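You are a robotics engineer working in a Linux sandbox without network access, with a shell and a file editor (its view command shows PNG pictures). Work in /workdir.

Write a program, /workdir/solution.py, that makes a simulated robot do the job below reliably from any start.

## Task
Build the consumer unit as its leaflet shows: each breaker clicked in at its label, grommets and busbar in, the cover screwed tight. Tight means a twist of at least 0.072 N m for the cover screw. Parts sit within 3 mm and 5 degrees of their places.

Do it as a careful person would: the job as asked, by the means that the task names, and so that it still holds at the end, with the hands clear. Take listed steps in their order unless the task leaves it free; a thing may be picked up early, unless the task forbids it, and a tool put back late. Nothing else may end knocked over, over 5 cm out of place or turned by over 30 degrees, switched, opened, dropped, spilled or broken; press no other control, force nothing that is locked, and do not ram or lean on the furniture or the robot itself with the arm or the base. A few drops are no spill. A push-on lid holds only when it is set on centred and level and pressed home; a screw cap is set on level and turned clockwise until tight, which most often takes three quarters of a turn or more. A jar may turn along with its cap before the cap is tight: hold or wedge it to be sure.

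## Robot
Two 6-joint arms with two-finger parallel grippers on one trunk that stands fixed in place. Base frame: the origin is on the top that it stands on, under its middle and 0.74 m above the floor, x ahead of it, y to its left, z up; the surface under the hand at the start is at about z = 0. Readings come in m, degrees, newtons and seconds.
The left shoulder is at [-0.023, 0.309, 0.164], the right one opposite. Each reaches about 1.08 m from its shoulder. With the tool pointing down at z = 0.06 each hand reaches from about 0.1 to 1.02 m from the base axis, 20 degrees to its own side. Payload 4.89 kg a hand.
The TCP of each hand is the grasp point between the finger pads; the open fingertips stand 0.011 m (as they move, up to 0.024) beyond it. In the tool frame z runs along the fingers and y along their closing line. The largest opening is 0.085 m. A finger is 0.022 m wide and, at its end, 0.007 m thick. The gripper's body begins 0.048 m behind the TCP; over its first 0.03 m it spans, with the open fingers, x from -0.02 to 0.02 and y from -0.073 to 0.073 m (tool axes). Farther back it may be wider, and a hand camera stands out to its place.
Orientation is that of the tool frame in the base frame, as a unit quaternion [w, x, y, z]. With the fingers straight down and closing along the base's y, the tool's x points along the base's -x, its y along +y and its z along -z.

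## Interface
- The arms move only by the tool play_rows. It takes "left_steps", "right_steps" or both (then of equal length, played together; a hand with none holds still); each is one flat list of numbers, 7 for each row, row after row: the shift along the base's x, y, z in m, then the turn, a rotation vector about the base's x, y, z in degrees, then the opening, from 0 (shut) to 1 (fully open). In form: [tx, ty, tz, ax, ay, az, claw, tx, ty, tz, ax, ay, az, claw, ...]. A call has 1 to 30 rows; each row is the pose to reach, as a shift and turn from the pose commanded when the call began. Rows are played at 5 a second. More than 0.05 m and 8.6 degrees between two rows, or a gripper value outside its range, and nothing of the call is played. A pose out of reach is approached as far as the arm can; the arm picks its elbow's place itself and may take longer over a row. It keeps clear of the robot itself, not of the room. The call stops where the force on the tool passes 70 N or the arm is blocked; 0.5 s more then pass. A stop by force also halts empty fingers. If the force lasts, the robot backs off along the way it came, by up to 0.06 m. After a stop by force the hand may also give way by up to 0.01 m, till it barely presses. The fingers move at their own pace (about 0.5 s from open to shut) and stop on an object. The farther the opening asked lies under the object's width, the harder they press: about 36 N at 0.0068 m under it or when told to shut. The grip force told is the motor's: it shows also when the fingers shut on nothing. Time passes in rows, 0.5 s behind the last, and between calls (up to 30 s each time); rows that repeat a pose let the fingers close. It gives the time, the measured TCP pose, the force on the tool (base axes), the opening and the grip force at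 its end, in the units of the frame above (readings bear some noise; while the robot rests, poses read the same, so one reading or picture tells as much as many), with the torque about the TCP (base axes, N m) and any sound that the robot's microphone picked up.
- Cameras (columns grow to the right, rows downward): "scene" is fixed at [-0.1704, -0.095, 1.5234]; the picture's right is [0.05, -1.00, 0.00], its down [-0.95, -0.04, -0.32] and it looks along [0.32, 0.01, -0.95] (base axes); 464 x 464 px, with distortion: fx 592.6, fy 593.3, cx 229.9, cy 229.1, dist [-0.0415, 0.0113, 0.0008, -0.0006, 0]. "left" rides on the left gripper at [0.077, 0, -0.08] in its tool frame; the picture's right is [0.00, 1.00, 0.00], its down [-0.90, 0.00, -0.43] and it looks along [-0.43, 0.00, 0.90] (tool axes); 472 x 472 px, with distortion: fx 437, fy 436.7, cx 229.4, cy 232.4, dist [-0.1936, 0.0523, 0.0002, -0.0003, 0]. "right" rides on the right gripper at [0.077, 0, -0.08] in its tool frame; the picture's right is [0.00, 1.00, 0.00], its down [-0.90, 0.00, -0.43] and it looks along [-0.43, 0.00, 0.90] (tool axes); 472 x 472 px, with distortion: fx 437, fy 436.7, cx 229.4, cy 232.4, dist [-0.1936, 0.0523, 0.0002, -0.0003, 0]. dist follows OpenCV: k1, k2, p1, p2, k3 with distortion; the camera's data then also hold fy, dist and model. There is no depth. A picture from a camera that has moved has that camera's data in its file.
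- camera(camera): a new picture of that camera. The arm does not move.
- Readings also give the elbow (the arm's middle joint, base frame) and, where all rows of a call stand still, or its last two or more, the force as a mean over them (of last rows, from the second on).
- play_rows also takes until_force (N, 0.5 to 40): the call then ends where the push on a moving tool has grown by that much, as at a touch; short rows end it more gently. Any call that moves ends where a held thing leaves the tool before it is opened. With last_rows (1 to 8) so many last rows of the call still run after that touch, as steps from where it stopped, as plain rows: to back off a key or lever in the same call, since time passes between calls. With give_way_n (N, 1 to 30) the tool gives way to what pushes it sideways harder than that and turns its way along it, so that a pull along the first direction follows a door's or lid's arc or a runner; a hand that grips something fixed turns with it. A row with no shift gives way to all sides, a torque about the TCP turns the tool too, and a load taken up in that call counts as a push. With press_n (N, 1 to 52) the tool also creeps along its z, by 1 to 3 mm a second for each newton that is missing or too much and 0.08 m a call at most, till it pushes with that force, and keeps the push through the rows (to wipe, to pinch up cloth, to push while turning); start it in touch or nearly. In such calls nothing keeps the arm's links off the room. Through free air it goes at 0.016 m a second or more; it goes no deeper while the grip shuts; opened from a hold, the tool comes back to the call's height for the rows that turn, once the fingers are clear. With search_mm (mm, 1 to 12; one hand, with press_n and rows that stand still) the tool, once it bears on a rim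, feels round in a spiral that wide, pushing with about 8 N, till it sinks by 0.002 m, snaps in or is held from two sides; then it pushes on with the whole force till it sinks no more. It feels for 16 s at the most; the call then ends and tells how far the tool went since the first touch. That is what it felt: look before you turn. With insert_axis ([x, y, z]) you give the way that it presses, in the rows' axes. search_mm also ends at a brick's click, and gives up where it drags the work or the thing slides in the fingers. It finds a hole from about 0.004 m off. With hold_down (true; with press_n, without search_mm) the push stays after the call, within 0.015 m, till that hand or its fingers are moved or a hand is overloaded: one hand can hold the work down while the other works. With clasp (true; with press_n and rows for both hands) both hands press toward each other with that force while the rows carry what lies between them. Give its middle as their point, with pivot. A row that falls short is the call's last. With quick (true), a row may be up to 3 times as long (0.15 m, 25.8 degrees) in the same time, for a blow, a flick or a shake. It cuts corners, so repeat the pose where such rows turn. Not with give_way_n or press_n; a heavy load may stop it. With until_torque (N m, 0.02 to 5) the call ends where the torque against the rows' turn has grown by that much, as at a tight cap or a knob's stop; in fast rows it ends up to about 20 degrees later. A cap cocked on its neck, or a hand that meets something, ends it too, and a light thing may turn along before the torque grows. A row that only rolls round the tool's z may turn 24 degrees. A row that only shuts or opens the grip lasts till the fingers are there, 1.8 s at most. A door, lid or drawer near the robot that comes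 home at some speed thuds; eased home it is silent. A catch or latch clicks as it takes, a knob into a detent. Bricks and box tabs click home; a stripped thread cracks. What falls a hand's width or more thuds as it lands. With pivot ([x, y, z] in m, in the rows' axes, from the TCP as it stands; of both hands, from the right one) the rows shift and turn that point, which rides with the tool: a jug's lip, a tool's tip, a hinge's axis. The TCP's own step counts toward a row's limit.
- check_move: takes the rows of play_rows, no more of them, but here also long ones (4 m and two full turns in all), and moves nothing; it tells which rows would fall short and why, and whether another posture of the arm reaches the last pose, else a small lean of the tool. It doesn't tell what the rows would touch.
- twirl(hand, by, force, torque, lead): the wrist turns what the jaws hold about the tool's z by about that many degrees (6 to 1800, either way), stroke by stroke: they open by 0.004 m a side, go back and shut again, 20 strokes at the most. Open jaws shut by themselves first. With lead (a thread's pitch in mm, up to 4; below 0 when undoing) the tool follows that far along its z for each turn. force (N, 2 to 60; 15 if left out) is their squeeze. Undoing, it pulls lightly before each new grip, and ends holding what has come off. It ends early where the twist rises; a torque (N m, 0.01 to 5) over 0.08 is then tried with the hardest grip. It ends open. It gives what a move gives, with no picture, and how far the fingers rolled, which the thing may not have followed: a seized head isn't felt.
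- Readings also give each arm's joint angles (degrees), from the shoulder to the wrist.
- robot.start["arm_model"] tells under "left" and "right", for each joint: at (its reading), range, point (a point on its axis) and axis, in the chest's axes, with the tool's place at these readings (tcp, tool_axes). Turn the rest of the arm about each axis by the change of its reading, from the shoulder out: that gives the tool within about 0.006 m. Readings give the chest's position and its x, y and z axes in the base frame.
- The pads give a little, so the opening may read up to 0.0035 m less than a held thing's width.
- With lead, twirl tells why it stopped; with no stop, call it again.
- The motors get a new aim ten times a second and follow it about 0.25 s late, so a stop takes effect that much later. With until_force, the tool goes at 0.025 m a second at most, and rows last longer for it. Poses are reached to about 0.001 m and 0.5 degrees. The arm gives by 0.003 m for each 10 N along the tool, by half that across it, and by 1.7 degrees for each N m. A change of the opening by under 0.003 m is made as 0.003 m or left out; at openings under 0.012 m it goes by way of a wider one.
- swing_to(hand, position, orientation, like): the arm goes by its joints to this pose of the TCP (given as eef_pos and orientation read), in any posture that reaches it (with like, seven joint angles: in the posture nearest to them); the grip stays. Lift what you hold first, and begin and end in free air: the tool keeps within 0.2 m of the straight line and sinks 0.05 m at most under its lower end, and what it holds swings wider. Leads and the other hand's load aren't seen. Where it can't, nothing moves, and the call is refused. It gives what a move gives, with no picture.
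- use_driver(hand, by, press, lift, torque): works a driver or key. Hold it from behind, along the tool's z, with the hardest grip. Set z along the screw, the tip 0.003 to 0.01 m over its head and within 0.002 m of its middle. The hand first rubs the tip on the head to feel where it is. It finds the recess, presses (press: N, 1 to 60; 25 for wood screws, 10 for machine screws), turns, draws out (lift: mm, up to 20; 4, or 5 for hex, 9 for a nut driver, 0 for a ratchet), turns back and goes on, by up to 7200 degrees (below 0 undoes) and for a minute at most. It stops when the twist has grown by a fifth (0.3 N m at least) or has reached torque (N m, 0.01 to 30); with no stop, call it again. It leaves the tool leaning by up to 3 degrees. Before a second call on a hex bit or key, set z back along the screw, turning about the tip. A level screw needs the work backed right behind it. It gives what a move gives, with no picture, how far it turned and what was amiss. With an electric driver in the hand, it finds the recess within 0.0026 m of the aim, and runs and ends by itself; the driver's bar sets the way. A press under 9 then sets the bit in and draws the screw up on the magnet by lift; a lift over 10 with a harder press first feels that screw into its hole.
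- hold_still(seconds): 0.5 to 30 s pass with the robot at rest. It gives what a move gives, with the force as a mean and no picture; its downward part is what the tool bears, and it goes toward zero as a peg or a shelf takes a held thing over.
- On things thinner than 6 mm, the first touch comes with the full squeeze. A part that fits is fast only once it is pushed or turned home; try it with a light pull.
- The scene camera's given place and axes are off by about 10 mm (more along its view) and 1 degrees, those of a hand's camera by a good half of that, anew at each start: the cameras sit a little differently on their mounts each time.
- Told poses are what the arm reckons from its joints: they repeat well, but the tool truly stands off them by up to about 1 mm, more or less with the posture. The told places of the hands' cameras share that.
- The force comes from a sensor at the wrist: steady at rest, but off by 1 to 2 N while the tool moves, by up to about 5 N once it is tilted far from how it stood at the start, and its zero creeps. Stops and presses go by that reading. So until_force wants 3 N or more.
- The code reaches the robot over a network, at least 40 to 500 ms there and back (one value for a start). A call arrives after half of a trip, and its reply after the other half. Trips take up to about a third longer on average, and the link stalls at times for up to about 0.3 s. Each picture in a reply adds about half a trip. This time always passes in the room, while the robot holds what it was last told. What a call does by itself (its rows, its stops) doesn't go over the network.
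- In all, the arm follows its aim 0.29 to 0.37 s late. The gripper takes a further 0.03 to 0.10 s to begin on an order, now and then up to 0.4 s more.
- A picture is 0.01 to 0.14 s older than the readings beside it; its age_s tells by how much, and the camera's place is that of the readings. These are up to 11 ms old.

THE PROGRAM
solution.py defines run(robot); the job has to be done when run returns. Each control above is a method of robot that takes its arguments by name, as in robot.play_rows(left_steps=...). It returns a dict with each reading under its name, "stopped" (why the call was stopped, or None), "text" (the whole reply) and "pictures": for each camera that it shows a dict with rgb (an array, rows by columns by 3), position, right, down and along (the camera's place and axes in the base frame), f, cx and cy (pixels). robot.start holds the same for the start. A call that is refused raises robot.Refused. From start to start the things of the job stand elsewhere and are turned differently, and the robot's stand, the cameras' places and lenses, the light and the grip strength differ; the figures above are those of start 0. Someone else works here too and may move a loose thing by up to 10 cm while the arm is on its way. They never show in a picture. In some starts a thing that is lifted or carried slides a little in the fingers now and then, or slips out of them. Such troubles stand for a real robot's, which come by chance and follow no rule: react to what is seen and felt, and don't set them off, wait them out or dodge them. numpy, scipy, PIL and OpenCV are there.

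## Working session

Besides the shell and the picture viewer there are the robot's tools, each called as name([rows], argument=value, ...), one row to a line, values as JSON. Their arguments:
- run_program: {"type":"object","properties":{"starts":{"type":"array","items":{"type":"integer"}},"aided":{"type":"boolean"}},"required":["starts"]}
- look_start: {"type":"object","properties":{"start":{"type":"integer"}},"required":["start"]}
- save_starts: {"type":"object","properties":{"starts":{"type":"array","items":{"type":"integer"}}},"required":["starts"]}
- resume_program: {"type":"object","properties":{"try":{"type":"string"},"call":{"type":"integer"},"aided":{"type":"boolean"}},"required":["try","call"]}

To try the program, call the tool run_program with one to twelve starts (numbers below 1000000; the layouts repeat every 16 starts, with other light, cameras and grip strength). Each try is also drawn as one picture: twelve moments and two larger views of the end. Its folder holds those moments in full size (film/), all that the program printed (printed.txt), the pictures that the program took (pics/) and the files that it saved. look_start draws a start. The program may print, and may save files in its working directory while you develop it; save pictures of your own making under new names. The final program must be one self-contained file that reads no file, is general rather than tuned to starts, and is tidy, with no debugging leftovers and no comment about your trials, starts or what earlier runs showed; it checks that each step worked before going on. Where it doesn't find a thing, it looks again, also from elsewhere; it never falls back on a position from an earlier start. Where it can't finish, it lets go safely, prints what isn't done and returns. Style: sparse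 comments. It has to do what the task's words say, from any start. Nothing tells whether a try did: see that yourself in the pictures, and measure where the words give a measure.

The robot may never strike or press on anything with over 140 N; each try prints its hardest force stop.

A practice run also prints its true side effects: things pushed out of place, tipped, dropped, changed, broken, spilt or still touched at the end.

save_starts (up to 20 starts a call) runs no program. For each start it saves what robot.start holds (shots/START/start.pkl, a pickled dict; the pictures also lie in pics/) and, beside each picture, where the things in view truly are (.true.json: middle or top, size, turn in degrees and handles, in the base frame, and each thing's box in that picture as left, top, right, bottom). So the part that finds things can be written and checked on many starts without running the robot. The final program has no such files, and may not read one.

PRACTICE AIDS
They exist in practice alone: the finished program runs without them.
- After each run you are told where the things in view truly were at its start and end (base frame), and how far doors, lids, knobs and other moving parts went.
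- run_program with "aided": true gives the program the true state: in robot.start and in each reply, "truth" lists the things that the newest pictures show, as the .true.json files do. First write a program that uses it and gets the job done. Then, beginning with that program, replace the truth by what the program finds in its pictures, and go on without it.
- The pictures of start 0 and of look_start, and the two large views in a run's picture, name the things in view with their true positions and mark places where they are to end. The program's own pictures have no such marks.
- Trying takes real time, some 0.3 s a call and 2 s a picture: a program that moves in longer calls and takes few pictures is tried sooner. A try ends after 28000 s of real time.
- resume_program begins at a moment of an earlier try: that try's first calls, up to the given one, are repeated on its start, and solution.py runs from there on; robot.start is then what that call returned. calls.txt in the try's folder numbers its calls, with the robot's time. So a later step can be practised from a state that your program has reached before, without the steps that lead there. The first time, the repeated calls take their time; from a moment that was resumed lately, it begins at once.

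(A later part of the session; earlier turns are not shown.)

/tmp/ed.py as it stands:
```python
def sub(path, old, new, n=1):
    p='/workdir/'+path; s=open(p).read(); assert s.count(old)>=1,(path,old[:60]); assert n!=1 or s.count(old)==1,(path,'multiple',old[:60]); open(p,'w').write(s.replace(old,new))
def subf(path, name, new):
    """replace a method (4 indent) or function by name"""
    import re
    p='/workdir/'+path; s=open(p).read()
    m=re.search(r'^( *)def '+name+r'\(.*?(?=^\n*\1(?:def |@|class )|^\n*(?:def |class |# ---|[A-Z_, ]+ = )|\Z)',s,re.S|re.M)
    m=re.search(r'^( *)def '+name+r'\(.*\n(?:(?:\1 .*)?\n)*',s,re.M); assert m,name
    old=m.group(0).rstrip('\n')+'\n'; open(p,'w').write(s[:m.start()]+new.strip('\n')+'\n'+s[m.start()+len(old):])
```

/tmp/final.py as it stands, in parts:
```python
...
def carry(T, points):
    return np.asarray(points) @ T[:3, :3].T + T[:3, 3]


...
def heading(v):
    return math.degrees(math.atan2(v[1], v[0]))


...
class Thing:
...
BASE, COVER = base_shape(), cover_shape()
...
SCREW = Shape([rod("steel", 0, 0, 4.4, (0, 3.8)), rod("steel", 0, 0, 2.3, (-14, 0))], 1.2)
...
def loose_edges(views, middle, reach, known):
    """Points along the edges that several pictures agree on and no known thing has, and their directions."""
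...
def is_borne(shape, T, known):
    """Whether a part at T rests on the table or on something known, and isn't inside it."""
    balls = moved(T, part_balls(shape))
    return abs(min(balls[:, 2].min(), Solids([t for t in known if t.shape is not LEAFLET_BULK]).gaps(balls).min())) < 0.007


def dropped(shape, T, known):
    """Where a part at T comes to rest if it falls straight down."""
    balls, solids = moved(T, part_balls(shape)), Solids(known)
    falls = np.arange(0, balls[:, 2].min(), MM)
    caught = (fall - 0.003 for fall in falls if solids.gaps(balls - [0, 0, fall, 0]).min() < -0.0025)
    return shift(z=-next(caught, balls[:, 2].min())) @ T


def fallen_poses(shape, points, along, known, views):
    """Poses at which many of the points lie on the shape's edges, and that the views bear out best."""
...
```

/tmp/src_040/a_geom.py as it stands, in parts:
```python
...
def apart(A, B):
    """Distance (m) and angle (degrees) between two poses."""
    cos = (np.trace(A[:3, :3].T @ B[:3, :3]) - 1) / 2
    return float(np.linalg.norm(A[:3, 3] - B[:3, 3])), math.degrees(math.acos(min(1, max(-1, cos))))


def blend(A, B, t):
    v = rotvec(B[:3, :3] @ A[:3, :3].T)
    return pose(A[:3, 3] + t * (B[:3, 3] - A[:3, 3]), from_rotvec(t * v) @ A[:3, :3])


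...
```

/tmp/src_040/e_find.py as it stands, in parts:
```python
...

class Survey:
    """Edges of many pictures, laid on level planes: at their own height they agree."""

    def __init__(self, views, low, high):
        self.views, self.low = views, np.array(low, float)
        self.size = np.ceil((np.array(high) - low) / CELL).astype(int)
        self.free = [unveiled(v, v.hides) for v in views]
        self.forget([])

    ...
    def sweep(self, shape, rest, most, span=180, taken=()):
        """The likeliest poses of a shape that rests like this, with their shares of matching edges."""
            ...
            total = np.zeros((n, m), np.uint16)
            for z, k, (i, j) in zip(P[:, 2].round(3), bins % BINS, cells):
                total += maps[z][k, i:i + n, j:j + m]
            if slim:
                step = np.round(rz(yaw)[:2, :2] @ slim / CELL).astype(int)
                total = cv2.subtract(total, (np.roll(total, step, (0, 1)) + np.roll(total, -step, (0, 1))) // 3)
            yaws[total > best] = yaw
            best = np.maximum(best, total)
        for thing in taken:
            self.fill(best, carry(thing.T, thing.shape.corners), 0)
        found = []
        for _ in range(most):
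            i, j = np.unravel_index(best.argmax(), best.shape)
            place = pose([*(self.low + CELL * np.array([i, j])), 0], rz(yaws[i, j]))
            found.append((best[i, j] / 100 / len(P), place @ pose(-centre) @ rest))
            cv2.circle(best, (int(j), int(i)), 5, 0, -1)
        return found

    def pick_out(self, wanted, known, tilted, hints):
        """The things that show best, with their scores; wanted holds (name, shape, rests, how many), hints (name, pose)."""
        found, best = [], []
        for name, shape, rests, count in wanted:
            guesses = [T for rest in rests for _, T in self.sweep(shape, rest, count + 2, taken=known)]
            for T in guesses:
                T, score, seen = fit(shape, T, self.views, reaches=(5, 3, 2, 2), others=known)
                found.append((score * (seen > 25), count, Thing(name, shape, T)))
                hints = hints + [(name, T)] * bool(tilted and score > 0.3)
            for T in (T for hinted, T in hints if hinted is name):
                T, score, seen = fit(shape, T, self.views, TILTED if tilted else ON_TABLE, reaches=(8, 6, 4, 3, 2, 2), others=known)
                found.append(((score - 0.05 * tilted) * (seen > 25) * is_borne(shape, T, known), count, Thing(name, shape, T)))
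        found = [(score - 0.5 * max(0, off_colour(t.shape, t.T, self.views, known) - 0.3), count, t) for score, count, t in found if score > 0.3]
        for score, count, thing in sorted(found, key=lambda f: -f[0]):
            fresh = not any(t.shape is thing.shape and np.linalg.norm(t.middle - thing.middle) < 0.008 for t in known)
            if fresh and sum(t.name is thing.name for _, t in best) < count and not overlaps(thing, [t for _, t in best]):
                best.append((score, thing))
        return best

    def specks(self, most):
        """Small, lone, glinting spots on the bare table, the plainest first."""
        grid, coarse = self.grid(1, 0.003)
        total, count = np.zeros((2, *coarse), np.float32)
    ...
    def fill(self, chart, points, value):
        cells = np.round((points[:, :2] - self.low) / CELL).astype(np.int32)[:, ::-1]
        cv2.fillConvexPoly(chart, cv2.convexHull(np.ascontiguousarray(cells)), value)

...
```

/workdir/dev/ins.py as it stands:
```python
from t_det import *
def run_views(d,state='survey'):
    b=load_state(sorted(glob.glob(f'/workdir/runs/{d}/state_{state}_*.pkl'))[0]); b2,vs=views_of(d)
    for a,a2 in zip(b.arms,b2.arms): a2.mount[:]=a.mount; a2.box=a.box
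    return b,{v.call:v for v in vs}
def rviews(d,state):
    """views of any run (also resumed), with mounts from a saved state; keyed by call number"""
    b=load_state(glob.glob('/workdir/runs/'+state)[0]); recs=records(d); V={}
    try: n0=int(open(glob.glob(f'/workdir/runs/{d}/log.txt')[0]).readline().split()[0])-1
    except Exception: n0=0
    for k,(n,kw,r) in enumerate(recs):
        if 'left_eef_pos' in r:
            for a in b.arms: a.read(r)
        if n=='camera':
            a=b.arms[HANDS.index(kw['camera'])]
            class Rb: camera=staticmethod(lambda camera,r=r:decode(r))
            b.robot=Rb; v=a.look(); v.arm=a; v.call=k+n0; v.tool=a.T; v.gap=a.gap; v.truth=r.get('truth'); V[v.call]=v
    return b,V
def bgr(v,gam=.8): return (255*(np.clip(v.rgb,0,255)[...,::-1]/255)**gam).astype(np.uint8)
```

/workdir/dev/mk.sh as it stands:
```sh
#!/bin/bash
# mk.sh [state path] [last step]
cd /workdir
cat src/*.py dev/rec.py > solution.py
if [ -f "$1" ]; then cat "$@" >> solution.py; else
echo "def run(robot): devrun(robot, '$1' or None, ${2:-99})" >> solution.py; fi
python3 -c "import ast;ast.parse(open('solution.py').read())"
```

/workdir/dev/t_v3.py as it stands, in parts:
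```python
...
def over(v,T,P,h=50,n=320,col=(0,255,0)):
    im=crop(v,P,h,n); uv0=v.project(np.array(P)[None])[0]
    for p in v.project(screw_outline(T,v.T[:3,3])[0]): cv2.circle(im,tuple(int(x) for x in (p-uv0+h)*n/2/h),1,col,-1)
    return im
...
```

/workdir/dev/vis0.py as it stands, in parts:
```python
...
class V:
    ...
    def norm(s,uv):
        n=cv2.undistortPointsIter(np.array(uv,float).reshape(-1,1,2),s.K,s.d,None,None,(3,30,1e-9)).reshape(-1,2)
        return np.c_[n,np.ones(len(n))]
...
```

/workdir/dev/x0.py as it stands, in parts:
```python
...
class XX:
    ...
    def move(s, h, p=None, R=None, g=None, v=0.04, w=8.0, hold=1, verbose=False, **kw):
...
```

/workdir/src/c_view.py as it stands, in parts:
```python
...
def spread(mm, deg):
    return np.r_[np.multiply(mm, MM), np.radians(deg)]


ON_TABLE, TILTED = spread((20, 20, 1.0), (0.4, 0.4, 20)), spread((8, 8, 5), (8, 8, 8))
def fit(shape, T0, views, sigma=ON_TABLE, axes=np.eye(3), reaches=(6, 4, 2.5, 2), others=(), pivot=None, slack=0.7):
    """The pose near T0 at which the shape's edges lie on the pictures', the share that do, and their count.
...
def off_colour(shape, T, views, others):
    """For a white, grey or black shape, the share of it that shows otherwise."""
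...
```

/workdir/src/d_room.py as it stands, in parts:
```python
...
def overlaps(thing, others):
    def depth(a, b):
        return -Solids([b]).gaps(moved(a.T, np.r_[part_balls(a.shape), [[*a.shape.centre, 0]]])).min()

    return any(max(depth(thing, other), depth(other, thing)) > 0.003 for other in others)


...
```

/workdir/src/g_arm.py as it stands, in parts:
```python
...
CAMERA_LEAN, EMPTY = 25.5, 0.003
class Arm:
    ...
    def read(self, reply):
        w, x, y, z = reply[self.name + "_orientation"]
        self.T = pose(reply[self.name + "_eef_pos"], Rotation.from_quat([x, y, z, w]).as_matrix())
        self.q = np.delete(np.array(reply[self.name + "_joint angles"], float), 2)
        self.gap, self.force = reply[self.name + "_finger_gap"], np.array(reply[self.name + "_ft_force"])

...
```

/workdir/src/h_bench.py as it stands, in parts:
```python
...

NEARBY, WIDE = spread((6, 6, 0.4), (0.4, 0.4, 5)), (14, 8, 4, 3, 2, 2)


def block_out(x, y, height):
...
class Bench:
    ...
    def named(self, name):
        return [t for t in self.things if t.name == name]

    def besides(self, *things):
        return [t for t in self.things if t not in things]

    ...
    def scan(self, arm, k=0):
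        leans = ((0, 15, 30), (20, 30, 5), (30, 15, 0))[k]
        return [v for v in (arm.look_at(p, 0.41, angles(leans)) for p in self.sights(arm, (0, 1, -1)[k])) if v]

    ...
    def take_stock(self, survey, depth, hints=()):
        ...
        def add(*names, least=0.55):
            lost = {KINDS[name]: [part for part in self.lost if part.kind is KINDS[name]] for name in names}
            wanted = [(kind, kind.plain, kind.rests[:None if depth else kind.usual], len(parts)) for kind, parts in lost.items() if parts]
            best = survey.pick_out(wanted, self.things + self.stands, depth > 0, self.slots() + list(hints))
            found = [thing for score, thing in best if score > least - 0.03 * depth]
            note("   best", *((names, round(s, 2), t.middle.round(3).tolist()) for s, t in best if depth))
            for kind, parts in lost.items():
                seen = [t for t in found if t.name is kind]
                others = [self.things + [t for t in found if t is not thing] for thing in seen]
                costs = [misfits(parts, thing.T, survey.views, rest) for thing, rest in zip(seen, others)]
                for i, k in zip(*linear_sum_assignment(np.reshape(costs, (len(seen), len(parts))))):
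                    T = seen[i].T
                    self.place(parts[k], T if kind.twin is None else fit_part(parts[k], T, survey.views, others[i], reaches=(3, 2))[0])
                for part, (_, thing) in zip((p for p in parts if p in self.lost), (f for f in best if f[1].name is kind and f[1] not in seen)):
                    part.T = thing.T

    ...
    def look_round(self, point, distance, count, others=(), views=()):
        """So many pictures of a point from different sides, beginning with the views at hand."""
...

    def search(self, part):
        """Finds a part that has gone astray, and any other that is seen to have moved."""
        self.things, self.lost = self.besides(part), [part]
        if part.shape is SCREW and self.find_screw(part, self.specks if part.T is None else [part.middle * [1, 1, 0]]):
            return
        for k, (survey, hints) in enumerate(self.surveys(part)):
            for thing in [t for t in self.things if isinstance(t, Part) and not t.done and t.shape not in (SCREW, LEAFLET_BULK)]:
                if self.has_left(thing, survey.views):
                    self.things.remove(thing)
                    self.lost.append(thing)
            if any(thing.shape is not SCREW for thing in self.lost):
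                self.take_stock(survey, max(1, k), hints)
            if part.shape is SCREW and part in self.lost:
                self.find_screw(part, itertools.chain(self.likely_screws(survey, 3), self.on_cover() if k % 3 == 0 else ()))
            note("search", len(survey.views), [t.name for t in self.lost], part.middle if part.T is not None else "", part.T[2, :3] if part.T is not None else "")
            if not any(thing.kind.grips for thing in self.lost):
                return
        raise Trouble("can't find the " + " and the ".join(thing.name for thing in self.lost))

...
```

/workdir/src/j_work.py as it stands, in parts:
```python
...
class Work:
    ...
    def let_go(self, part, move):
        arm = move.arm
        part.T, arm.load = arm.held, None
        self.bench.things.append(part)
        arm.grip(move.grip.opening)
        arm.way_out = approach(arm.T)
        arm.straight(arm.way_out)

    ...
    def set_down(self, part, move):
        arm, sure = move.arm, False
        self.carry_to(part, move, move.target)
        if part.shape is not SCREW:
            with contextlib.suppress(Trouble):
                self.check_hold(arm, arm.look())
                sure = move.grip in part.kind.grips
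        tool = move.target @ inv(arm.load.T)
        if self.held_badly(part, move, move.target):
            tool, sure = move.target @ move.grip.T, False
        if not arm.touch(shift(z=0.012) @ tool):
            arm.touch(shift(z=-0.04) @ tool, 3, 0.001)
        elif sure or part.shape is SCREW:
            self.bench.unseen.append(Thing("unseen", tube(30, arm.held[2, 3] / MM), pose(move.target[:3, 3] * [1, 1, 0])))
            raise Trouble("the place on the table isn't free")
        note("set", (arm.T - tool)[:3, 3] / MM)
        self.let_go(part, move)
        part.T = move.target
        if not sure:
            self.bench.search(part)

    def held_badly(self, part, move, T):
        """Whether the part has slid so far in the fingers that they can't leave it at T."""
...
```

```bash
cd /workdir/dev; export OMP_NUM_THREADS=1 OPENBLAS_NUM_THREADS=1; cat > q.py <<'EOF'
from ins import *
np.set_printoptions(suppress=True,precision=3,linewidth=170)
b,V=rviews('049_start127','049_start127/state_12*')
vs=[v for c,v in V.items() if 325<c<=336]
print([t for t in vs[-1].truth if 'unit cover' in t['name']])
cov=b.named('cover')[0]; known=b.besides(cov)
edges=loose_edges(vs,np.array([.38,.07,.03]),.23,known)
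for T in fallen_poses(COVER,*edges,known,vs):
    T2,s,n=fit(COVER,T,vs,TILTED,reaches=(8,6,4,3,2,2),others=known)
    print(carry(T,COVER.centre),T[2,:3],'->',carry(T2,COVER.centre),T2[2,:3],round(heading(T2[:3,0])),round(s,2),round(n),is_borne(COVER,T2,known),round(off_colour(COVER,T2,vs,known),2))
EOF
python3 q.py
```

```text
[{'name': 'consumer unit cover', 'centre': [0.389, 0.187, 0.054], 'size': [0.232, 0.15, 0.025], 'yaw': -90.0, 'tilt': 23, 'foot_top_z': [-0.002, 0.11]}]
[0.383 0.202 0.08 ] [0.385 0.336 0.859] -> [0.383 0.201 0.078] [0.382 0.32  0.867] -90 0.31 2132 True 0.06
[0.388 0.176 0.076] [-0.385  0.336 -0.859] -> [0.387 0.177 0.076] [-0.382  0.372 -0.846] 89 0.42 1108 True 0.14
[0.388 0.168 0.08 ] [-0.385  0.336 -0.859] -> [0.387 0.168 0.08 ] [-0.383  0.372 -0.845] 89 0.4 1139 True 0.15
[ 0.407 -0.04   0.087] [-0.126  0.015  0.992] -> [ 0.407 -0.04   0.087] [-0.126 -0.008  0.992] -90 0.37 1374 False 0.13
[ 0.389 -0.039  0.105] [0.013 0.009 1.   ] -> [ 0.389 -0.04   0.103] [0.007 0.02  1.   ] -91 0.4 1538 True 0.15
[0.383 0.183 0.088] [0.385 0.336 0.859] -> [0.383 0.183 0.088] [0.38  0.323 0.867] -91 0.34 2204 True 0.07
[0.383 0.194 0.083] [0.385 0.336 0.859] -> [0.383 0.195 0.083] [0.381 0.323 0.866] -91 0.35 2165 True 0.06
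[0.39  0.181 0.046] [-0.385 -0.01  -0.923] -> [0.39  0.181 0.044] [-0.381 -0.001 -0.924] 89 0.78 974 True 0.14
[0.39  0.181 0.043] [ 0.385 -0.007 -0.923] -> [0.39  0.181 0.044] [ 0.381  0.001 -0.924] -91 0.78 974 True 0.14
[0.39  0.165 0.067] [0.385 0.007 0.923] -> [0.39  0.162 0.068] [ 0.383 -0.     0.924] -91 0.58 2196 True 0.08
[0.39  0.179 0.061] [0.385 0.007 0.923] -> [0.39  0.184 0.059] [ 0.383 -0.004  0.924] -91 0.67 2134 True 0.02
[0.39  0.187 0.057] [0.385 0.007 0.923] -> [0.39  0.186 0.058] [ 0.381 -0.002  0.924] -91 0.74 2112 True 0.01
[0.39  0.182 0.06 ] [0.385 0.007 0.923] -> [0.39  0.186 0.058] [ 0.381 -0.002  0.924] -91 0.74 2111 True 0.01
[0.39  0.19  0.056] [0.385 0.007 0.923] -> [0.39  0.186 0.058] [ 0.381 -0.002  0.924] -91 0.74 2112 True 0.01
[0.39  0.187 0.057] [0.385 0.007 0.923] -> [0.39  0.186 0.058] [ 0.381 -0.002  0.924] -91 0.74 2112 True 0.01
```

```bash
cd /workdir; cat > /tmp/p1.py <<'EOF'
exec(open('/tmp/ed.py').read())
sub('src/e_find.py','''        for thing in taken:
            self.fill(best, carry(thing.T, thing.shape.corners), 0)
''','''        for thing in taken:
            for piece in carry(thing.T, thing.shape.corners).reshape(-1, 8, 3):
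                self.fill(best, piece, 0)
''')
subf('src/e_find.py','pick_out','''
    def pick_out(self, wanted, known, tilted, hints):
        """The things that show best, with their scores; wanted holds (name, shape, rests, how many), hints (name, pose)."""
        found, best, most = [], [], {name: count for name, _, _, count in wanted}
        for name, shape, rests, count in wanted:
            guesses = [T for rest in rests for _, T in self.sweep(shape, rest, count + 2, taken=known)]
            for T in guesses:
                T, score, seen = fit(shape, T, self.views, reaches=(5, 3, 2, 2), others=known)
                found.append((score, seen, Thing(name, shape, T)))
                hints = hints + [(name, T)] * bool(tilted and score > 0.3)
            for T in (T for hinted, T in hints if hinted is name):
                T, score, seen = fit(shape, T, self.views, TILTED if tilted else ON_TABLE, reaches=(8, 6, 4, 3, 2, 2), others=known)
                found.append(((score - 0.05 * tilted) * is_borne(shape, T, known), seen, Thing(name, shape, T)))
        found = [(score - 0.5 * max(0, off_colour(t.shape, t.T, self.views, known) - 0.3), seen, t)
                 for score, seen, t in found if score > 0.3 and seen > 25]
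        for score, seen, thing in sorted(found, key=lambda f: -f[0]):
            outdone = any(same_place(t, thing, 0.02) and s > score - 0.07 and n > 1.6 * seen for s, n, t in found)
            room = sum(t.name is thing.name for _, t in best) < most[thing.name] and not overlaps(thing, [t for _, t in best])
            if room and not outdone and not any(same_place(t, thing, 0.008) for t in known):
                best.append((score, thing))
        return best
''')
sub('src/e_find.py','''class Survey:''','''def same_place(a, b, within):
    return a.shape is b.shape and np.linalg.norm(a.middle - b.middle) < within


class Survey:''')
subf('src/h_bench.py','surveys','''
    def surveys_at(self, part, last, looks):
        """Looks around a pose of the part, as (distance, pictures in all, reach); with hints at how the lost parts may lie."""
        middle, views = carry(last, part.shape.centre) * [1, 1, 0] + 0.03 * Z, []
        for distance, count, reach in looks:
            views = self.look_round(middle, distance, count, views=views)
            hints = [(part.kind, blend(last, dropped(part.shape, last, self.things), t)) for t in np.linspace(0, 1, 6)]
            if len(views) > 4 and part.shape is not SCREW:
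                edges = loose_edges(views, middle, reach, self.things)
                hints += [(kind, T) for kind in {p.kind for p in self.lost} for T in fallen_poses(kind.plain, *edges, self.things, views)]
            yield Survey(views, middle[:2] - reach, middle[:2] + reach), hints

    def surveys(self, part, origin):
        """Ever wider looks at the table: where the part was last, on its way from origin, and all over."""
        last, views = part.T, []
        if last is not None:
            yield from self.surveys_at(part, last, LOOKS[:2 if part.shape is SCREW else 3])
        for k in (1, 2):
            views += [view for arm in sorted(self.arms, key=lambda a: a.parked) for view in self.scan(arm, k)]
            yield Survey(views, *self.area), []
            if origin is not None and apart(last, origin)[0] > 0.1:
                yield from self.surveys_at(part, blend(last, origin, 0.45 * k), LOOKS[1:])
''')
sub('src/h_bench.py','''NEARBY, WIDE = spread((6, 6, 0.4), (0.4, 0.4, 5)), (14, 8, 4, 3, 2, 2)
''','''NEARBY, WIDE = spread((6, 6, 0.4), (0.4, 0.4, 5)), (14, 8, 4, 3, 2, 2)
LOOKS = ((0.3, 3, 0.16), (0.42, 6, 0.23), (0.3, 9, 0.23))
''')
sub('src/h_bench.py','def search(self, part):','def search(self, part, origin=None):')
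sub('src/h_bench.py','enumerate(self.surveys(part))','enumerate(self.surveys(part, origin))')
sub('src/j_work.py','''        arm = move.arm
        for _ in range(4):
            try:
                if arm.load and arm.gap < EMPTY:''','''        arm, origin = move.arm, part.T
        for _ in range(4):
            try:
                if arm.load and arm.gap < EMPTY:''')
sub('src/j_work.py','''            self.bench.search(part)

    def put_away''','''            self.bench.search(part, origin)

    def put_away''')
EOF
python3 /tmp/p1.py; sed -n '/def take_stock/,/survey.forget/p' src/h_bench.py | grep -n "depth"; ls runs/049_start123/state* runs/049_start127/state_12*; cat dev/chaos.py; sed -n '/^def blend/,/^def /p' src/a_geom.py
```

```text
1:    def take_stock(self, survey, depth, hints=()):
4:        depth is 0 for the first survey; later ones allow for more."""
7:            wanted = [(kind, kind.plain, kind.rests[:None if depth else kind.usual], len(parts)) for kind, parts in lost.items() if parts]
8:            best = survey.pick_out(wanted, self.things + self.stands, depth > 0, self.slots() + list(hints))
9:            found = [thing for score, thing in best if score > least - 0.03 * depth]
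10:            note("   best", *((names, round(s, 2), t.middle.round(3).tolist()) for s, t in best if depth))
21:        survey.forget(self.things if depth else [])
runs/049_start123/state_00_53.pkl
runs/049_start123/state_01_70.pkl
runs/049_start123/state_02_90.pkl
runs/049_start127/state_12_315.pkl
CH = {'at': None}
def arm_chaos(robot, chance, near=0.16):
    rng = np.random.default_rng(int(np.asarray(robot.start['pictures']['scene']['rgb'], np.int64).sum()) + SALT) if robot.start.get('pictures') else np.random.default_rng(SALT)
    orig, seat, stand = Arm.play, Work.seat, Work.stand_in_hole
    seen = set()
    def prime(part, move):
        CH['at'] = None
        key = part.name if part.name in chance else 'breaker'
        if id(part) not in seen and rng.random() < chance[key]:
            goal = (move.arm.box @ move.target)[:3, 3]
            CH['at'] = (goal, 0.01, rng.uniform(0.01, 0.08)) if rng.random() < 0.25 else (goal, rng.uniform(0.01, near), 1)
        seen.add(id(part))
    def play(self, poses, **o):
        if self.load and CH['at'] is not None:
            goal, d, h = CH['at']
            fine = [self.T] + list(poses)
            for k, (A, B) in enumerate(zip(fine, fine[1:])):
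                for t in np.linspace(0.1, 1, 10):
                    P = blend(A, B, t); v = (P @ self.load.T)[:3, 3] - goal
                    if np.hypot(v[0], v[1]) < d and v[2] < h and (P @ self.load.T)[2, 3] > 0.06 * (h == 1):
                        CH['at'] = None
                        reply = orig(self, list(poses[:k]) + [P], **o)
                        if reply['stopped']: return reply
                        load, self.load = self.load, None
                        note('DROP', load.name, (inv(self.box) @ self.T @ load.T)[:3, 3] / MM)
                        self.opening = min(self.gap + 0.008, FULL_GAP); orig(self, [self.T] * 4); self.opening = 0; self.load = load
                        return orig(self, [self.T] * 4)
        return orig(self, poses, **o)
    Arm.play = play
    def seat2(self, part, move, fitting): prime(part, move); return seat(self, part, move, fitting)
    def stand2(self, part, move): prime(part, move); return stand(self, part, move)
    Work.seat, Work.stand_in_hole = seat2, stand2
def blend(A, B, t):
    v = rotvec(B[:3, :3] @ A[:3, :3].T)
    return pose(A[:3, 3] + t * (B[:3, 3] - A[:3, 3]), from_rotvec(t * v) @ A[:3, :3])


def line(A, B, step=0.02, angle=6.0):
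```

```bash
cd /workdir; sed -i 's/self.take_stock(survey, max(1, k), hints)/self.take_stock(survey, min(max(1, k), 3), hints)/' src/h_bench.py; dev/mk.sh '049_start123/state_02*,049_start127/state_12*' 13; sed -i 's/^def run(robot): devrun(robot, \(.*\), 13)/def run(robot): devrun(robot, \1, 13 if robot.start["clock"] > 500 else 3)/' solution.py; tail -1 solution.py
```

```text
def run(robot): devrun(robot, '049_start123/state_02*,049_start127/state_12*' or None, 13 if robot.start["clock"] > 500 else 3)
```

resume_program(try="049_start123", call=90, aided=true)

```text
start 123: the program ran to its end; ended at 643 s after 139 calls; force stops 0; side effects: none; picture: runs/050_start123/film.png
truly, at the start (base frame, m): comb busbar middle [0.094, -0.014, 0.014], turned -74.0 degrees; cable grommet middle [0.147, 0.28, 0.015], turned 123.0 degrees; consumer unit cover middle [0.362, 0.267, 0.013], turned -96.0 degrees; main switch middle [0.482, -0.426, 0.018], turned 27.0 degrees; earth leakage breaker middle [0.142, -0.157, 0.018], turned 19.0 degrees; oven breaker middle [0.306, -0.311, 0.041], turned -82.0 degrees; hob breaker middle [0.361, -0.208, 0.041], turned -70.0 degrees; socket breaker middle [0.328, -0.422, 0.041], turned -95.0 degrees; fan breaker middle [0.186, -0.273, 0.041], turned -108.0 degrees; lighting breaker middle [0.392, -0.271, 0.041], turned -89.0 degrees; blanking piece middle [0.186, -0.333, 0.036], turned -109.0 degrees; cover screw middle [0.245, 0.405, 0.003], turned 84.0 degrees; cover screw middle [0.237, 0.284, 0.004], turned -153.0 degrees; electric cross screwdriver middle [0.491, -0.283, 0.159], turned -101.0 degrees; way bar (green end pushed in: it drives in; red: o middle [0.487, -0.282, 0.108], slid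 to 0.005 (shut -0.005, open 0.005); electric cross screwdriver shaft middle [0.492, -0.283, 0.055], turned to 0.0 degrees (shut 0.0, open 360.0)
truly, at the end (base frame, m): comb busbar middle [0.094, -0.014, 0.014], turned -74.0 degrees; cable grommet middle [0.429, 0.046, 0.067], turned 90.0 degrees; cable grommet middle [0.429, -0.014, 0.067], turned -90.0 degrees; cable grommet middle [0.429, -0.074, 0.067], turned -90.0 degrees; consumer unit cover middle [0.362, 0.267, 0.013], turned -96.0 degrees; main switch middle [0.482, -0.426, 0.018], turned 27.0 degrees; earth leakage breaker middle [0.142, -0.157, 0.018], turned 19.0 degrees; oven breaker middle [0.306, -0.311, 0.041], turned -82.0 degrees; hob breaker middle [0.361, -0.208, 0.041], turned -70.0 degrees; socket breaker middle [0.328, -0.422, 0.041], turned -95.0 degrees; fan breaker middle [0.186, -0.273, 0.041], turned -108.0 degrees; lighting breaker middle [0.392, -0.271, 0.041], turned -89.0 degrees; blanking piece middle [0.186, -0.333, 0.036], turned -109.0 degrees; cover screw middle [0.245, 0.405, 0.003], turned 84.0 degrees; cover screw middle [0.237, 0.284, 0.004], turned -153.0 degrees; consumer unit leaflet middle [0.61, 0.075, 0.133], turned -93.0 degrees
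truly, parts that move: way bar (green end pushed in: it drives in; red: o slides from -5 (shut) to 5 (open) mm: 5 at the start, 5 to 5 on the way, 5 at the end; electric cross screwdriver shaft turns from 0 (shut) to 360 (open) degrees: 0 at the start, 0 to 0 on the way, 0 at the end
```

resume_program(try="049_start127", call=315, aided=true)

```text
start 127: the program ran to its end; ended at 949 s after 37 calls; force stops 0; side effects: none; picture: runs/051_start127/film.png
truly, at the start (base frame, m): comb busbar middle [0.187, -0.122, 0.014], turned -179.0 degrees; cable grommet middle [0.077, 0.11, 0.015], turned 39.0 degrees; cable grommet middle [0.131, 0.148, 0.015], turned 77.0 degrees; cable grommet middle [0.111, 0.058, 0.015], turned -94.0 degrees; consumer unit cover middle [0.355, 0.27, 0.013], turned -90.0 degrees; main switch middle [0.359, -0.322, 0.041], turned -94.0 degrees; earth leakage breaker middle [0.031, -0.141, 0.018], turned -66.0 degrees; oven breaker middle [0.143, -0.272, 0.041], turned -69.0 degrees; hob breaker middle [0.495, -0.175, 0.041], turned -89.0 degrees; socket breaker middle [0.255, -0.414, 0.041], turned -81.0 degrees; fan breaker middle [0.269, -0.196, 0.041], turned -106.0 degrees; lighting breaker middle [0.381, -0.22, 0.041], turned -94.0 degrees; blanking piece middle [0.213, -0.36, 0.036], turned -81.0 degrees; electric cross screwdriver middle [0.517, -0.307, 0.159], turned -112.0 degrees; way bar (green end pushed in: it drives in; red: o middle [0.513, -0.305, 0.108], slid to 0.005 (shut -0.005, open 0.005); consumer unit leaflet middle [0.564, 0.064, 0.133], turned -91.0 degrees
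truly, at the end (base frame, m): cable grommet middle [0.429, 0.045, 0.067], turned 90.0 degrees; cable grommet middle [0.429, -0.075, 0.067], turned 90.0 degrees; cable grommet middle [0.429, -0.015, 0.067], turned -90.0 degrees; consumer unit cover middle [0.355, -0.015, 0.09], turned -90.0 degrees; main switch middle [0.355, 0.057, 0.058], turned -90.0 degrees; earth leakage breaker middle [0.355, 0.021, 0.058], turned -90.0 degrees; oven breaker middle [0.355, -0.006, 0.058], turned -90.0 degrees; hob breaker middle [0.355, -0.024, 0.058], turned -90.0 degrees; socket breaker middle [0.355, -0.042, 0.058], turned -90.0 degrees; fan breaker middle [0.355, -0.06, 0.058], turned -90.0 degrees; lighting breaker middle [0.355, -0.078, 0.058], turned -90.0 degrees; blanking piece middle [0.355, -0.096, 0.053], turned 90.0 degrees; cover screw middle [0.069, 0.197, 0.003], turned -79.0 degrees; cover screw middle [0.165, 0.241, 0.003], turned -104.0 degrees; consumer unit leaflet middle [0.565, 0.064, 0.133], turned -91.0 degrees; electric cross screwdriver middle [0.517, -0.307, 0.159], turned -112.0 degrees
truly, parts that move: way bar (green end pushed in: it drives in; red: o slides from -5 (shut) to 5 (open) mm: 5 at the start, 5 to 5 on the way, 5 at the end
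```

```bash
cd /workdir; cut -c1-170 runs/050_*/notes.txt runs/051_*/notes.txt | grep -v "firm\|box\|gap"
```

```text
90 == 3 grommet 3 0 0
90 plan grommet right True 0.38 1.0
93 locate grommet 0.76 [-0.92, -0.46, -0.06] 0.48 
96 locate grommet 0.67 [-0.1, 0.37, 0.02] 0.12 
96 down [0.58, 0.05, -0.06] 0.36
99 TROUBLE the grommet slipped
105 gone? holder [0]
105 gone? block [0]
105 gone? driver [0]
105 gone? fan breaker [0]
105 gone? socket breaker [0]
105 gone? hob breaker [0]
105 gone? oven breaker [0]
105 gone? blanking piece [0]
105 gone? lighting breaker [0]
105 gone? main switch [0]
105 gone? earth leakage breaker [0]
105 gone? busbar [0]
105    best
105    best
105    best
105    best
105    best
105    best
105    best (('grommet', 'busbar'), np.float64(0.31), [0.247, 0.04, 0.003])
105 search 3 ['grommet'] [0.25, 0.04, 0.0] [0.0, 1.0, -0.0]
112 gone? block [0]
112 gone? driver [0]
112 gone? fan breaker [0]
112 gone? socket breaker [0]
112 gone? oven breaker [0]
112 gone? blanking piece [0]
112 gone? lighting breaker [0]
112 gone? main switch [0]
112    best
112    best
112    best
112    best
112    best
112    best
112    best (('grommet', 'busbar'), np.float64(0.35), [0.525, -0.13, 0.005])
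112 search 6 ['grommet'] [0.52, -0.13, 0.0] [0.0, 1.0, 0.0]
118 gone? block [0]
118 gone? driver [0]
118 gone? fan breaker [0]
118 gone? socket breaker [0]
118 gone? oven breaker [0]
118 gone? blanking piece [0]
118 gone? lighting breaker [0]
118 gone? main switch [0]
118    best
118    best
118    best
118    best
118    best
118    best
118    best (('grommet', 'busbar'), np.float64(0.35), [0.525, -0.13, 0.005])
118 search 9 ['grommet'] [0.52, -0.13, 0.0] [0.0, 1.0, 0.0]
148    best
148    best
148    best
148    best
148    best
148    best
148    best (('grommet', 'busbar'), np.float64(0.31), [0.504, -0.212, 0.017])
148 search 14 ['grommet'] [0.5, -0.21, 0.02] [0.0, 0.05, 1.0]
160 gone? block [0]
160 gone? driver [0]
160 gone? fan breaker [0]
160 gone? socket breaker [0]
160 gone? hob breaker [0]
160 gone? oven breaker [0]
160 gone? blanking piece [0]
160 gone? lighting breaker [0]
160 gone? main switch [0]
160    best
160    best
160    best
160    best
160    best
160    best
160    best (('grommet', 'busbar'), np.float64(0.42), [0.371, 0.287, 0.004])
160 search 6 ['grommet'] [0.37, 0.29, 0.0] [-0.0, 1.0, -0.0]
166 gone? block [0]
166 gone? driver [0]
166 gone? fan breaker [0]
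166 gone? socket breaker [0]
166 gone? hob breaker [0]
166 gone? oven breaker [0]
166 gone? blanking piece [0]
166 gone? lighting breaker [0]
166 gone? main switch [0]
166    best
166    best
166    best
166    best
166    best
166    best
166    best (('grommet', 'busbar'), np.float64(0.57), [0.343, 0.292, 0.016])
166 search 9 [] [0.34, 0.29, 0.02] [-0.89, -0.46, 0.03]
166 plan grommet left False 6.68 0.98
168 locate grommet 0.78 [0.73, 0.56, 0.04] 1.51 
171 locate grommet 0.61 [0.07, -0.17, 0.18] 1.01 
171 down [0.41, -0.12, -0.32] 0.85
175 in hand 0.49 [-2.82, 0.45, -1.86] [0.3, 4.6, -0.4]
177 set [-0.41, -0.31, 0.78]
185 gone? block [0]
185 gone? driver [0]
185 gone? fan breaker [0]
185 gone? socket breaker [0]
185 gone? hob breaker [0]
185 gone? oven breaker [0]
185 gone? blanking piece [0]
185 gone? lighting breaker [0]
185 gone? main switch [0]
185 gone? earth leakage breaker [0]
185    best
185    best
185    best
185    best
185    best
185    best
185    best (('grommet', 'busbar'), np.float64(0.67), [0.119, 0.138, 0.016])
185 search 3 [] [0.12, 0.14, 0.02] [-1.0, -0.0, 0.01]
185 plan grommet left False -0.32 0.7
187 locate grommet 0.66 [0.13, 0.29, -0.1] 0.16 
190 locate grommet 0.63 [0.32, -0.09, -0.0] 0.27 
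190 down [-0.51, 0.69, -0.59] 0.25
194 in hand 0.74 [1.33, -0.88, -0.41] [0.16, -1.86, 0.29]
196 set [-0.55, -0.79, -0.24]
198 plan grommet left False -0.53 0.71
200 locate grommet 0.7 [-0.3, -0.52, -0.07] 0.43 
203 locate grommet 0.61 [-0.91, -0.04, -0.37] 0.18 
203 down [0.79, -0.05, -0.2] 0.36
208 in hand 0.78 [-2.18, 0.47, -0.65] [0.0, -1.78, 0.25]
210 set [0.09, -0.24, 0.61]
212 plan grommet left True 0.26 1.0
215 locate grommet 0.73 [-0.77, -0.81, -0.11] 0.31 
218 locate grommet 0.68 [0.17, -0.23, -0.07] 0.053 
218 down [-0.27, 0.07, -0.08] 0.42
222 in hand 0.69 [-1.39, 0.82, 1.15] [-0.18, -0.6, 0.21]
224 touch [-0.3, -0.6, 19.9] [1.5, -0.9, 0.4]
226 press [0.52, -0.37, -0.76] [0.0, -2.8, 5.5] 
229 seated 0.71 121.2 [0.45, 0.32, -0.73] 0.99
229 == DONE 643 339 171 266
315 == 13 cover 0 0
315 plan cover left True 1.08 1.0
318 locate cover 0.76 [-0.15, 0.75, -0.14] 0.27 
321 locate cover 0.71 [0.27, 0.01, 0.07] 0.36 
321 down [0.31, 0.21, 0.5] 0.37
324 TROUBLE the cover slipped
330 gone? holder [0]
330 gone? block [0]
330 gone? driver [0]
330    best
330    best
330    best
330    best
330    best
330    best
330    best
330 search 3 ['cover'] [0.38, 0.07, 0.13] [-0.01, -0.0, 1.0]
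336 gone? holder [0]
336 gone? block [0]
336 gone? driver [0]
336    best (('cover',), np.float64(0.69), [0.394, 0.172, 0.062])
336    best
336    best
336    best
336    best
336    best
336    best
336 search 6 [] [0.39, 0.17, 0.06] [0.42, -0.0, 0.91]
336 plan cover left True 1.1 0.91
338 locate cover 0.73 [-0.33, 0.52, -0.57] 0.14 
341 locate cover 0.66 [-0.18, -0.97, -0.02] 0.58 
341 down [0.62, 0.38, 0.18] 0.7
345 in hand 0.68 [0.46, 0.11, -0.15] [0.1, 0.01, 0.71]
347 touch [0.39, -0.42, -0.81] [0.4, -0.7, -1.0]
349 press [0.59, -0.62, -0.81] [0.0, 0.1, -0.1] 
352 seated 0.74 212.8 [-0.11, 0.49, -0.16] 0.51
352 == DONE 949 94 50 312
```

```bash
cd /workdir; ls; wc -l src/*.py; cat dev/mk.sh; cat dev/final.py
```

```text
dev
pics
runs
shots
solution.py
src
start0
v
   162 src/a_geom.py
   167 src/b_shapes.py
   236 src/c_view.py
   198 src/d_room.py
   238 src/e_find.py
   121 src/e_heap.py
    75 src/e_screw.py
   153 src/f_parts.py
   206 src/g_arm.py
   253 src/h_bench.py
   171 src/i_plan.py
   410 src/j_work.py
    46 src/k_run.py
  2436 total
#!/bin/bash
# mk.sh [state path] [last step]
cd /workdir
cat src/*.py dev/rec.py > solution.py
if [ -f "$1" ]; then cat "$@" >> solution.py; else
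echo "def run(robot): devrun(robot, '$1' or None, ${2:-99})" >> solution.py; fi
python3 -c "import ast;ast.parse(open('solution.py').read())"
# builds the final solution.py: src without the note() lines
import glob,re,ast,sys
text=''.join(open(f).read() for f in sorted(glob.glob('/workdir/src/*.py')))
text=''.join(l for l in text.splitlines(True) if not re.match(r'\s*note\(',l))
ast.parse(text); assert 'note(' not in text
out=sys.argv[1] if sys.argv[1:] else '/workdir/solution.py'
open(out,'w').write(text); print(len(text.splitlines()),'lines; longest',max(map(len,text.splitlines())))
tree=ast.parse(text)
names=[n.id for n in ast.walk(tree) if isinstance(n,ast.Name) and isinstance(n.ctx,ast.Load)]+[n.attr for n in ast.walk(tree) if isinstance(n,ast.Attribute) and isinstance(n.ctx,ast.Load)]
for n in ast.walk(tree):
    if isinstance(n,(ast.FunctionDef,ast.ClassDef)) and n.name not in names and not n.name.startswith('__'): print('unused def',n.name)
    if isinstance(n,ast.Attribute) and isinstance(n.ctx,ast.Store) and n.attr not in names: print('unused attr',n.attr)
    if isinstance(n,ast.alias) and (n.asname or n.name) not in names: print('unused import',n.name)
    if isinstance(n,ast.FunctionDef):
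        loads={m.id for m in ast.walk(n) if isinstance(m,ast.Name) and isinstance(m.ctx,ast.Load)}
        for m in ast.walk(n):
            if isinstance(m,ast.Name) and isinstance(m.ctx,ast.Store) and m.id not in loads and m.id!='_': print('unused var',n.name,m.id)
            if isinstance(m,ast.arg) and m.arg not in loads and m.arg not in('self','_'): print('unused arg',n.name,m.arg)
for n in tree.body:
    if isinstance(n,ast.Assign):
        for m in ast.walk(n):
            if isinstance(m,ast.Name) and isinstance(m.ctx,ast.Store) and m.id not in names and m.id!='_': print('unused global',m.id)
```

```bash
cd /workdir; cp -r src /tmp/src_051; python3 dev/final.py; cat dev/rec.py | head -80; cat src/k_run.py
```

```text
2406 lines; longest 143
unused var match_screw row
unused var match_screw row
unused def run


# ---- development only: recording
import pickle, time, sys, traceback, glob, os
class Rec:
    def __init__(s, robot, n=0):
        s.r, s.start, s.Refused, s.n = robot, robot.start, robot.Refused, n
        s.f = open('rec.pkl', 'ab'); s.put('start', {}, robot.start); s.log = open('log.txt', 'a'); s.clock = 0; s.truth = robot.start.get('truth')
    def put(s, name, kw, reply):
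        r = dict(reply)
        if r.get('pictures'): r['pictures'] = {k: dict(p, rgb=cv2.imencode('.png', np.asarray(p['rgb']))[1]) for k, p in r['pictures'].items()}
        pickle.dump((name, kw, r), s.f); s.f.flush()
    def __getattr__(s, name):
        if name.startswith('__'): raise AttributeError(name)
        def call(**kw):
            s.n += 1
            try: reply = getattr(s.r, name)(**kw)
            except s.Refused as e:
                s.put(name, kw, {'refused': str(e)}); print(s.n, name, 'REFUSED', e, file=s.log, flush=True); raise
            s.put(name, kw, reply); s.clock = reply.get('clock', s.clock); s.truth = reply.get('truth') or s.truth
            h = next((k[:-6] for k in kw if k.endswith('_steps')), kw.get('hand', kw.get('camera')))
            o = {k: v for k, v in kw.items() if not k.endswith('_steps')}
            t = reply['text']; t = t.split('chest axes')[-1].split('\n', 1)[1:] if 'chest axes' in t else [t]
            print(s.n, s.clock, name, h, len(kw.get(f'{h}_steps', [])) // 7, o, reply.get(f'{h}_eef_pos', ''), reply.get(f'{h}_ft_force', ''), reply.get(f'{h}_finger_gap', ''), ' | '.join(t).replace('\n', ' | ')[:600], file=s.log, flush=True)
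            return reply
        return call
def save_state(bench, name):
    r = bench.robot; bench.robot = None
    class P(pickle.Pickler):
        def persistent_id(s, o):
            if isinstance(o, type) and o.__name__ in globals() and globals()[o.__name__] is o: return ('g', o.__name__)
            if isinstance(o, Kind): return ('k', next(k for k, v in KINDS.items() if v is o))
            if isinstance(o, Shape):
                for k, v in globals().items():
                    if v is o: return ('g', k)
    with open('state_%s_%d.pkl' % (name, r.n), 'wb') as f: P(f).dump(bench)
    bench.robot = r
def load_state(path):
    class U(pickle.Unpickler):
        def persistent_load(s, p): return KINDS[p[1]] if p[0] == 'k' else globals()[p[1]]
    b = U(open(path, 'rb')).load()
    b.__dict__.setdefault('shunned', [])
    for t in b.things: t.__dict__.setdefault('felt', False)
    for a in b.arms: a.__dict__.setdefault('stalls', []); a.__dict__.setdefault('hold', 0.0)
    return b
REC = [None]
def note(*a):
    f = lambda x: np.round(x, 1 if np.abs(x).max() > 3 else 2).tolist() if isinstance(x, np.ndarray) else round(float(x), 4 if abs(x) < .1 else 2) if isinstance(x, (float, np.floating)) else str(x)[:90]
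    if REC[0] is not None:
        with open('notes.txt', 'a') as h: print(getattr(REC[0], 'n', ''), *map(f, a), file=h)
def resume(robot, path):
    """continue from a saved state"""
    path = glob.glob('/workdir/runs/' + path)[0]
    r = REC[0] = Rec(robot, int(path.split('_')[-1][:-4])); b = load_state(path); b.robot = r
    for a in b.arms: a.read(robot.start)
    return r, b
def true_of(r, name, p):
    return min((t for t in r.truth or [] if t['name'] == name), key=lambda t: np.linalg.norm(t['centre'] - p), default=None)
def devrun(robot, path=None, last=99):
    t = time.time()
    if path and ',' in path:
        def off(p):
            b = load_state(glob.glob('/workdir/runs/' + p)[0])
            return sum(np.linalg.norm(a.T[:3, 3] - robot.start[a.name + '_eef_pos']) for a in b.arms)
        path = min(path.split(','), key=off)
    if path: r, b = resume(robot, path); first = int(path.split('state_')[1][:2]) + 1
    else: r = REC[0] = Rec(robot); b = Bench(r); first = 0
    try:
        for k, (name, step) in list(enumerate(steps(b)))[first:last + 1]:
            note('==', k, name, round(r.clock), round(time.time() - t)); step(); save_state(b, '%02d' % k)
        note('== DONE', round(r.clock), round(time.time() - t), round(time.process_time()), __import__('resource').getrusage(0).ru_maxrss // 1000)
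    except (Trouble, robot.Refused) as e: note('== FAILED', name, e); print('FAILED', name, e)
    except Exception: note('== CRASH'); open('crash.txt', 'w').write(traceback.format_exc()); print(traceback.format_exc()[-200:]); return
    if last == 99: Work(b).clear_hands()


# ---------------------------------------------------------------- the job

def steps(bench):
    """The leaflet's steps in their order, as (what is to be done, how)."""
    work = Work(bench)

    def grommet():
        part = next(t for t in bench.named("grommet") if not t.done)
        work.install(part, [shift(x, NOTCH_Y, NOTCH_Z) for x in NOTCHES], Fitting([(0, 0, 35)], 26, 24))

    def breaker(name):
        x = bench.labels[name]
        over = 69 if x > 0.07 else 11
        work.install(bench.named(name)[0], [shift(x, 0, RAIL_Z)], Fitting([(2, 0, over), (0, 0, over - 1)], 3.3, 22, True))

    def busbar():
        ways = [bench.labels[name] for paint, (name, width) in BREAKERS.items() if width == 1 and paint != "white"]
        x = np.mean(ways) + np.sign(bench.labels[BREAKERS["black"][0]] - np.mean(ways)) * 0.009
        work.install(bench.named("busbar")[0], [shift(x, SLOT_Y, SLOT_Z)], Fitting([(0, 0, 13)], 6, 24))

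    def cover():
        work.install(bench.named("cover")[0], [shift(z=RIM_Z)], Fitting([(0, 0, 18)], 3, 8))

    def screw():
        part = Part("screw", 72)
        bench.search(part)
        work.install(part, [shift(x, 0, LID_Z + STANDING) for x in HOLES])

    return ([("finding the parts", bench.survey)] + [(f"grommet {k + 1}", grommet) for k in range(3)]
            + [(name, functools.partial(breaker, name)) for name, _ in BREAKERS.values()]
            + [("busbar", busbar), ("cover", cover), ("screw 1", screw), ("screw 2", screw), ("tightening", work.tighten)])


def run(robot):
    bench = Bench(robot)
    to_do = steps(bench)
    try:
        while to_do:
            to_do[0][1]()
            to_do.pop(0)
        print("The consumer unit is built.")
    except (Trouble, robot.Refused) as trouble:
        print(f"Stopped: {trouble}. Not done: {', '.join(name for name, _ in to_do)}.")
    Work(bench).clear_hands()
```

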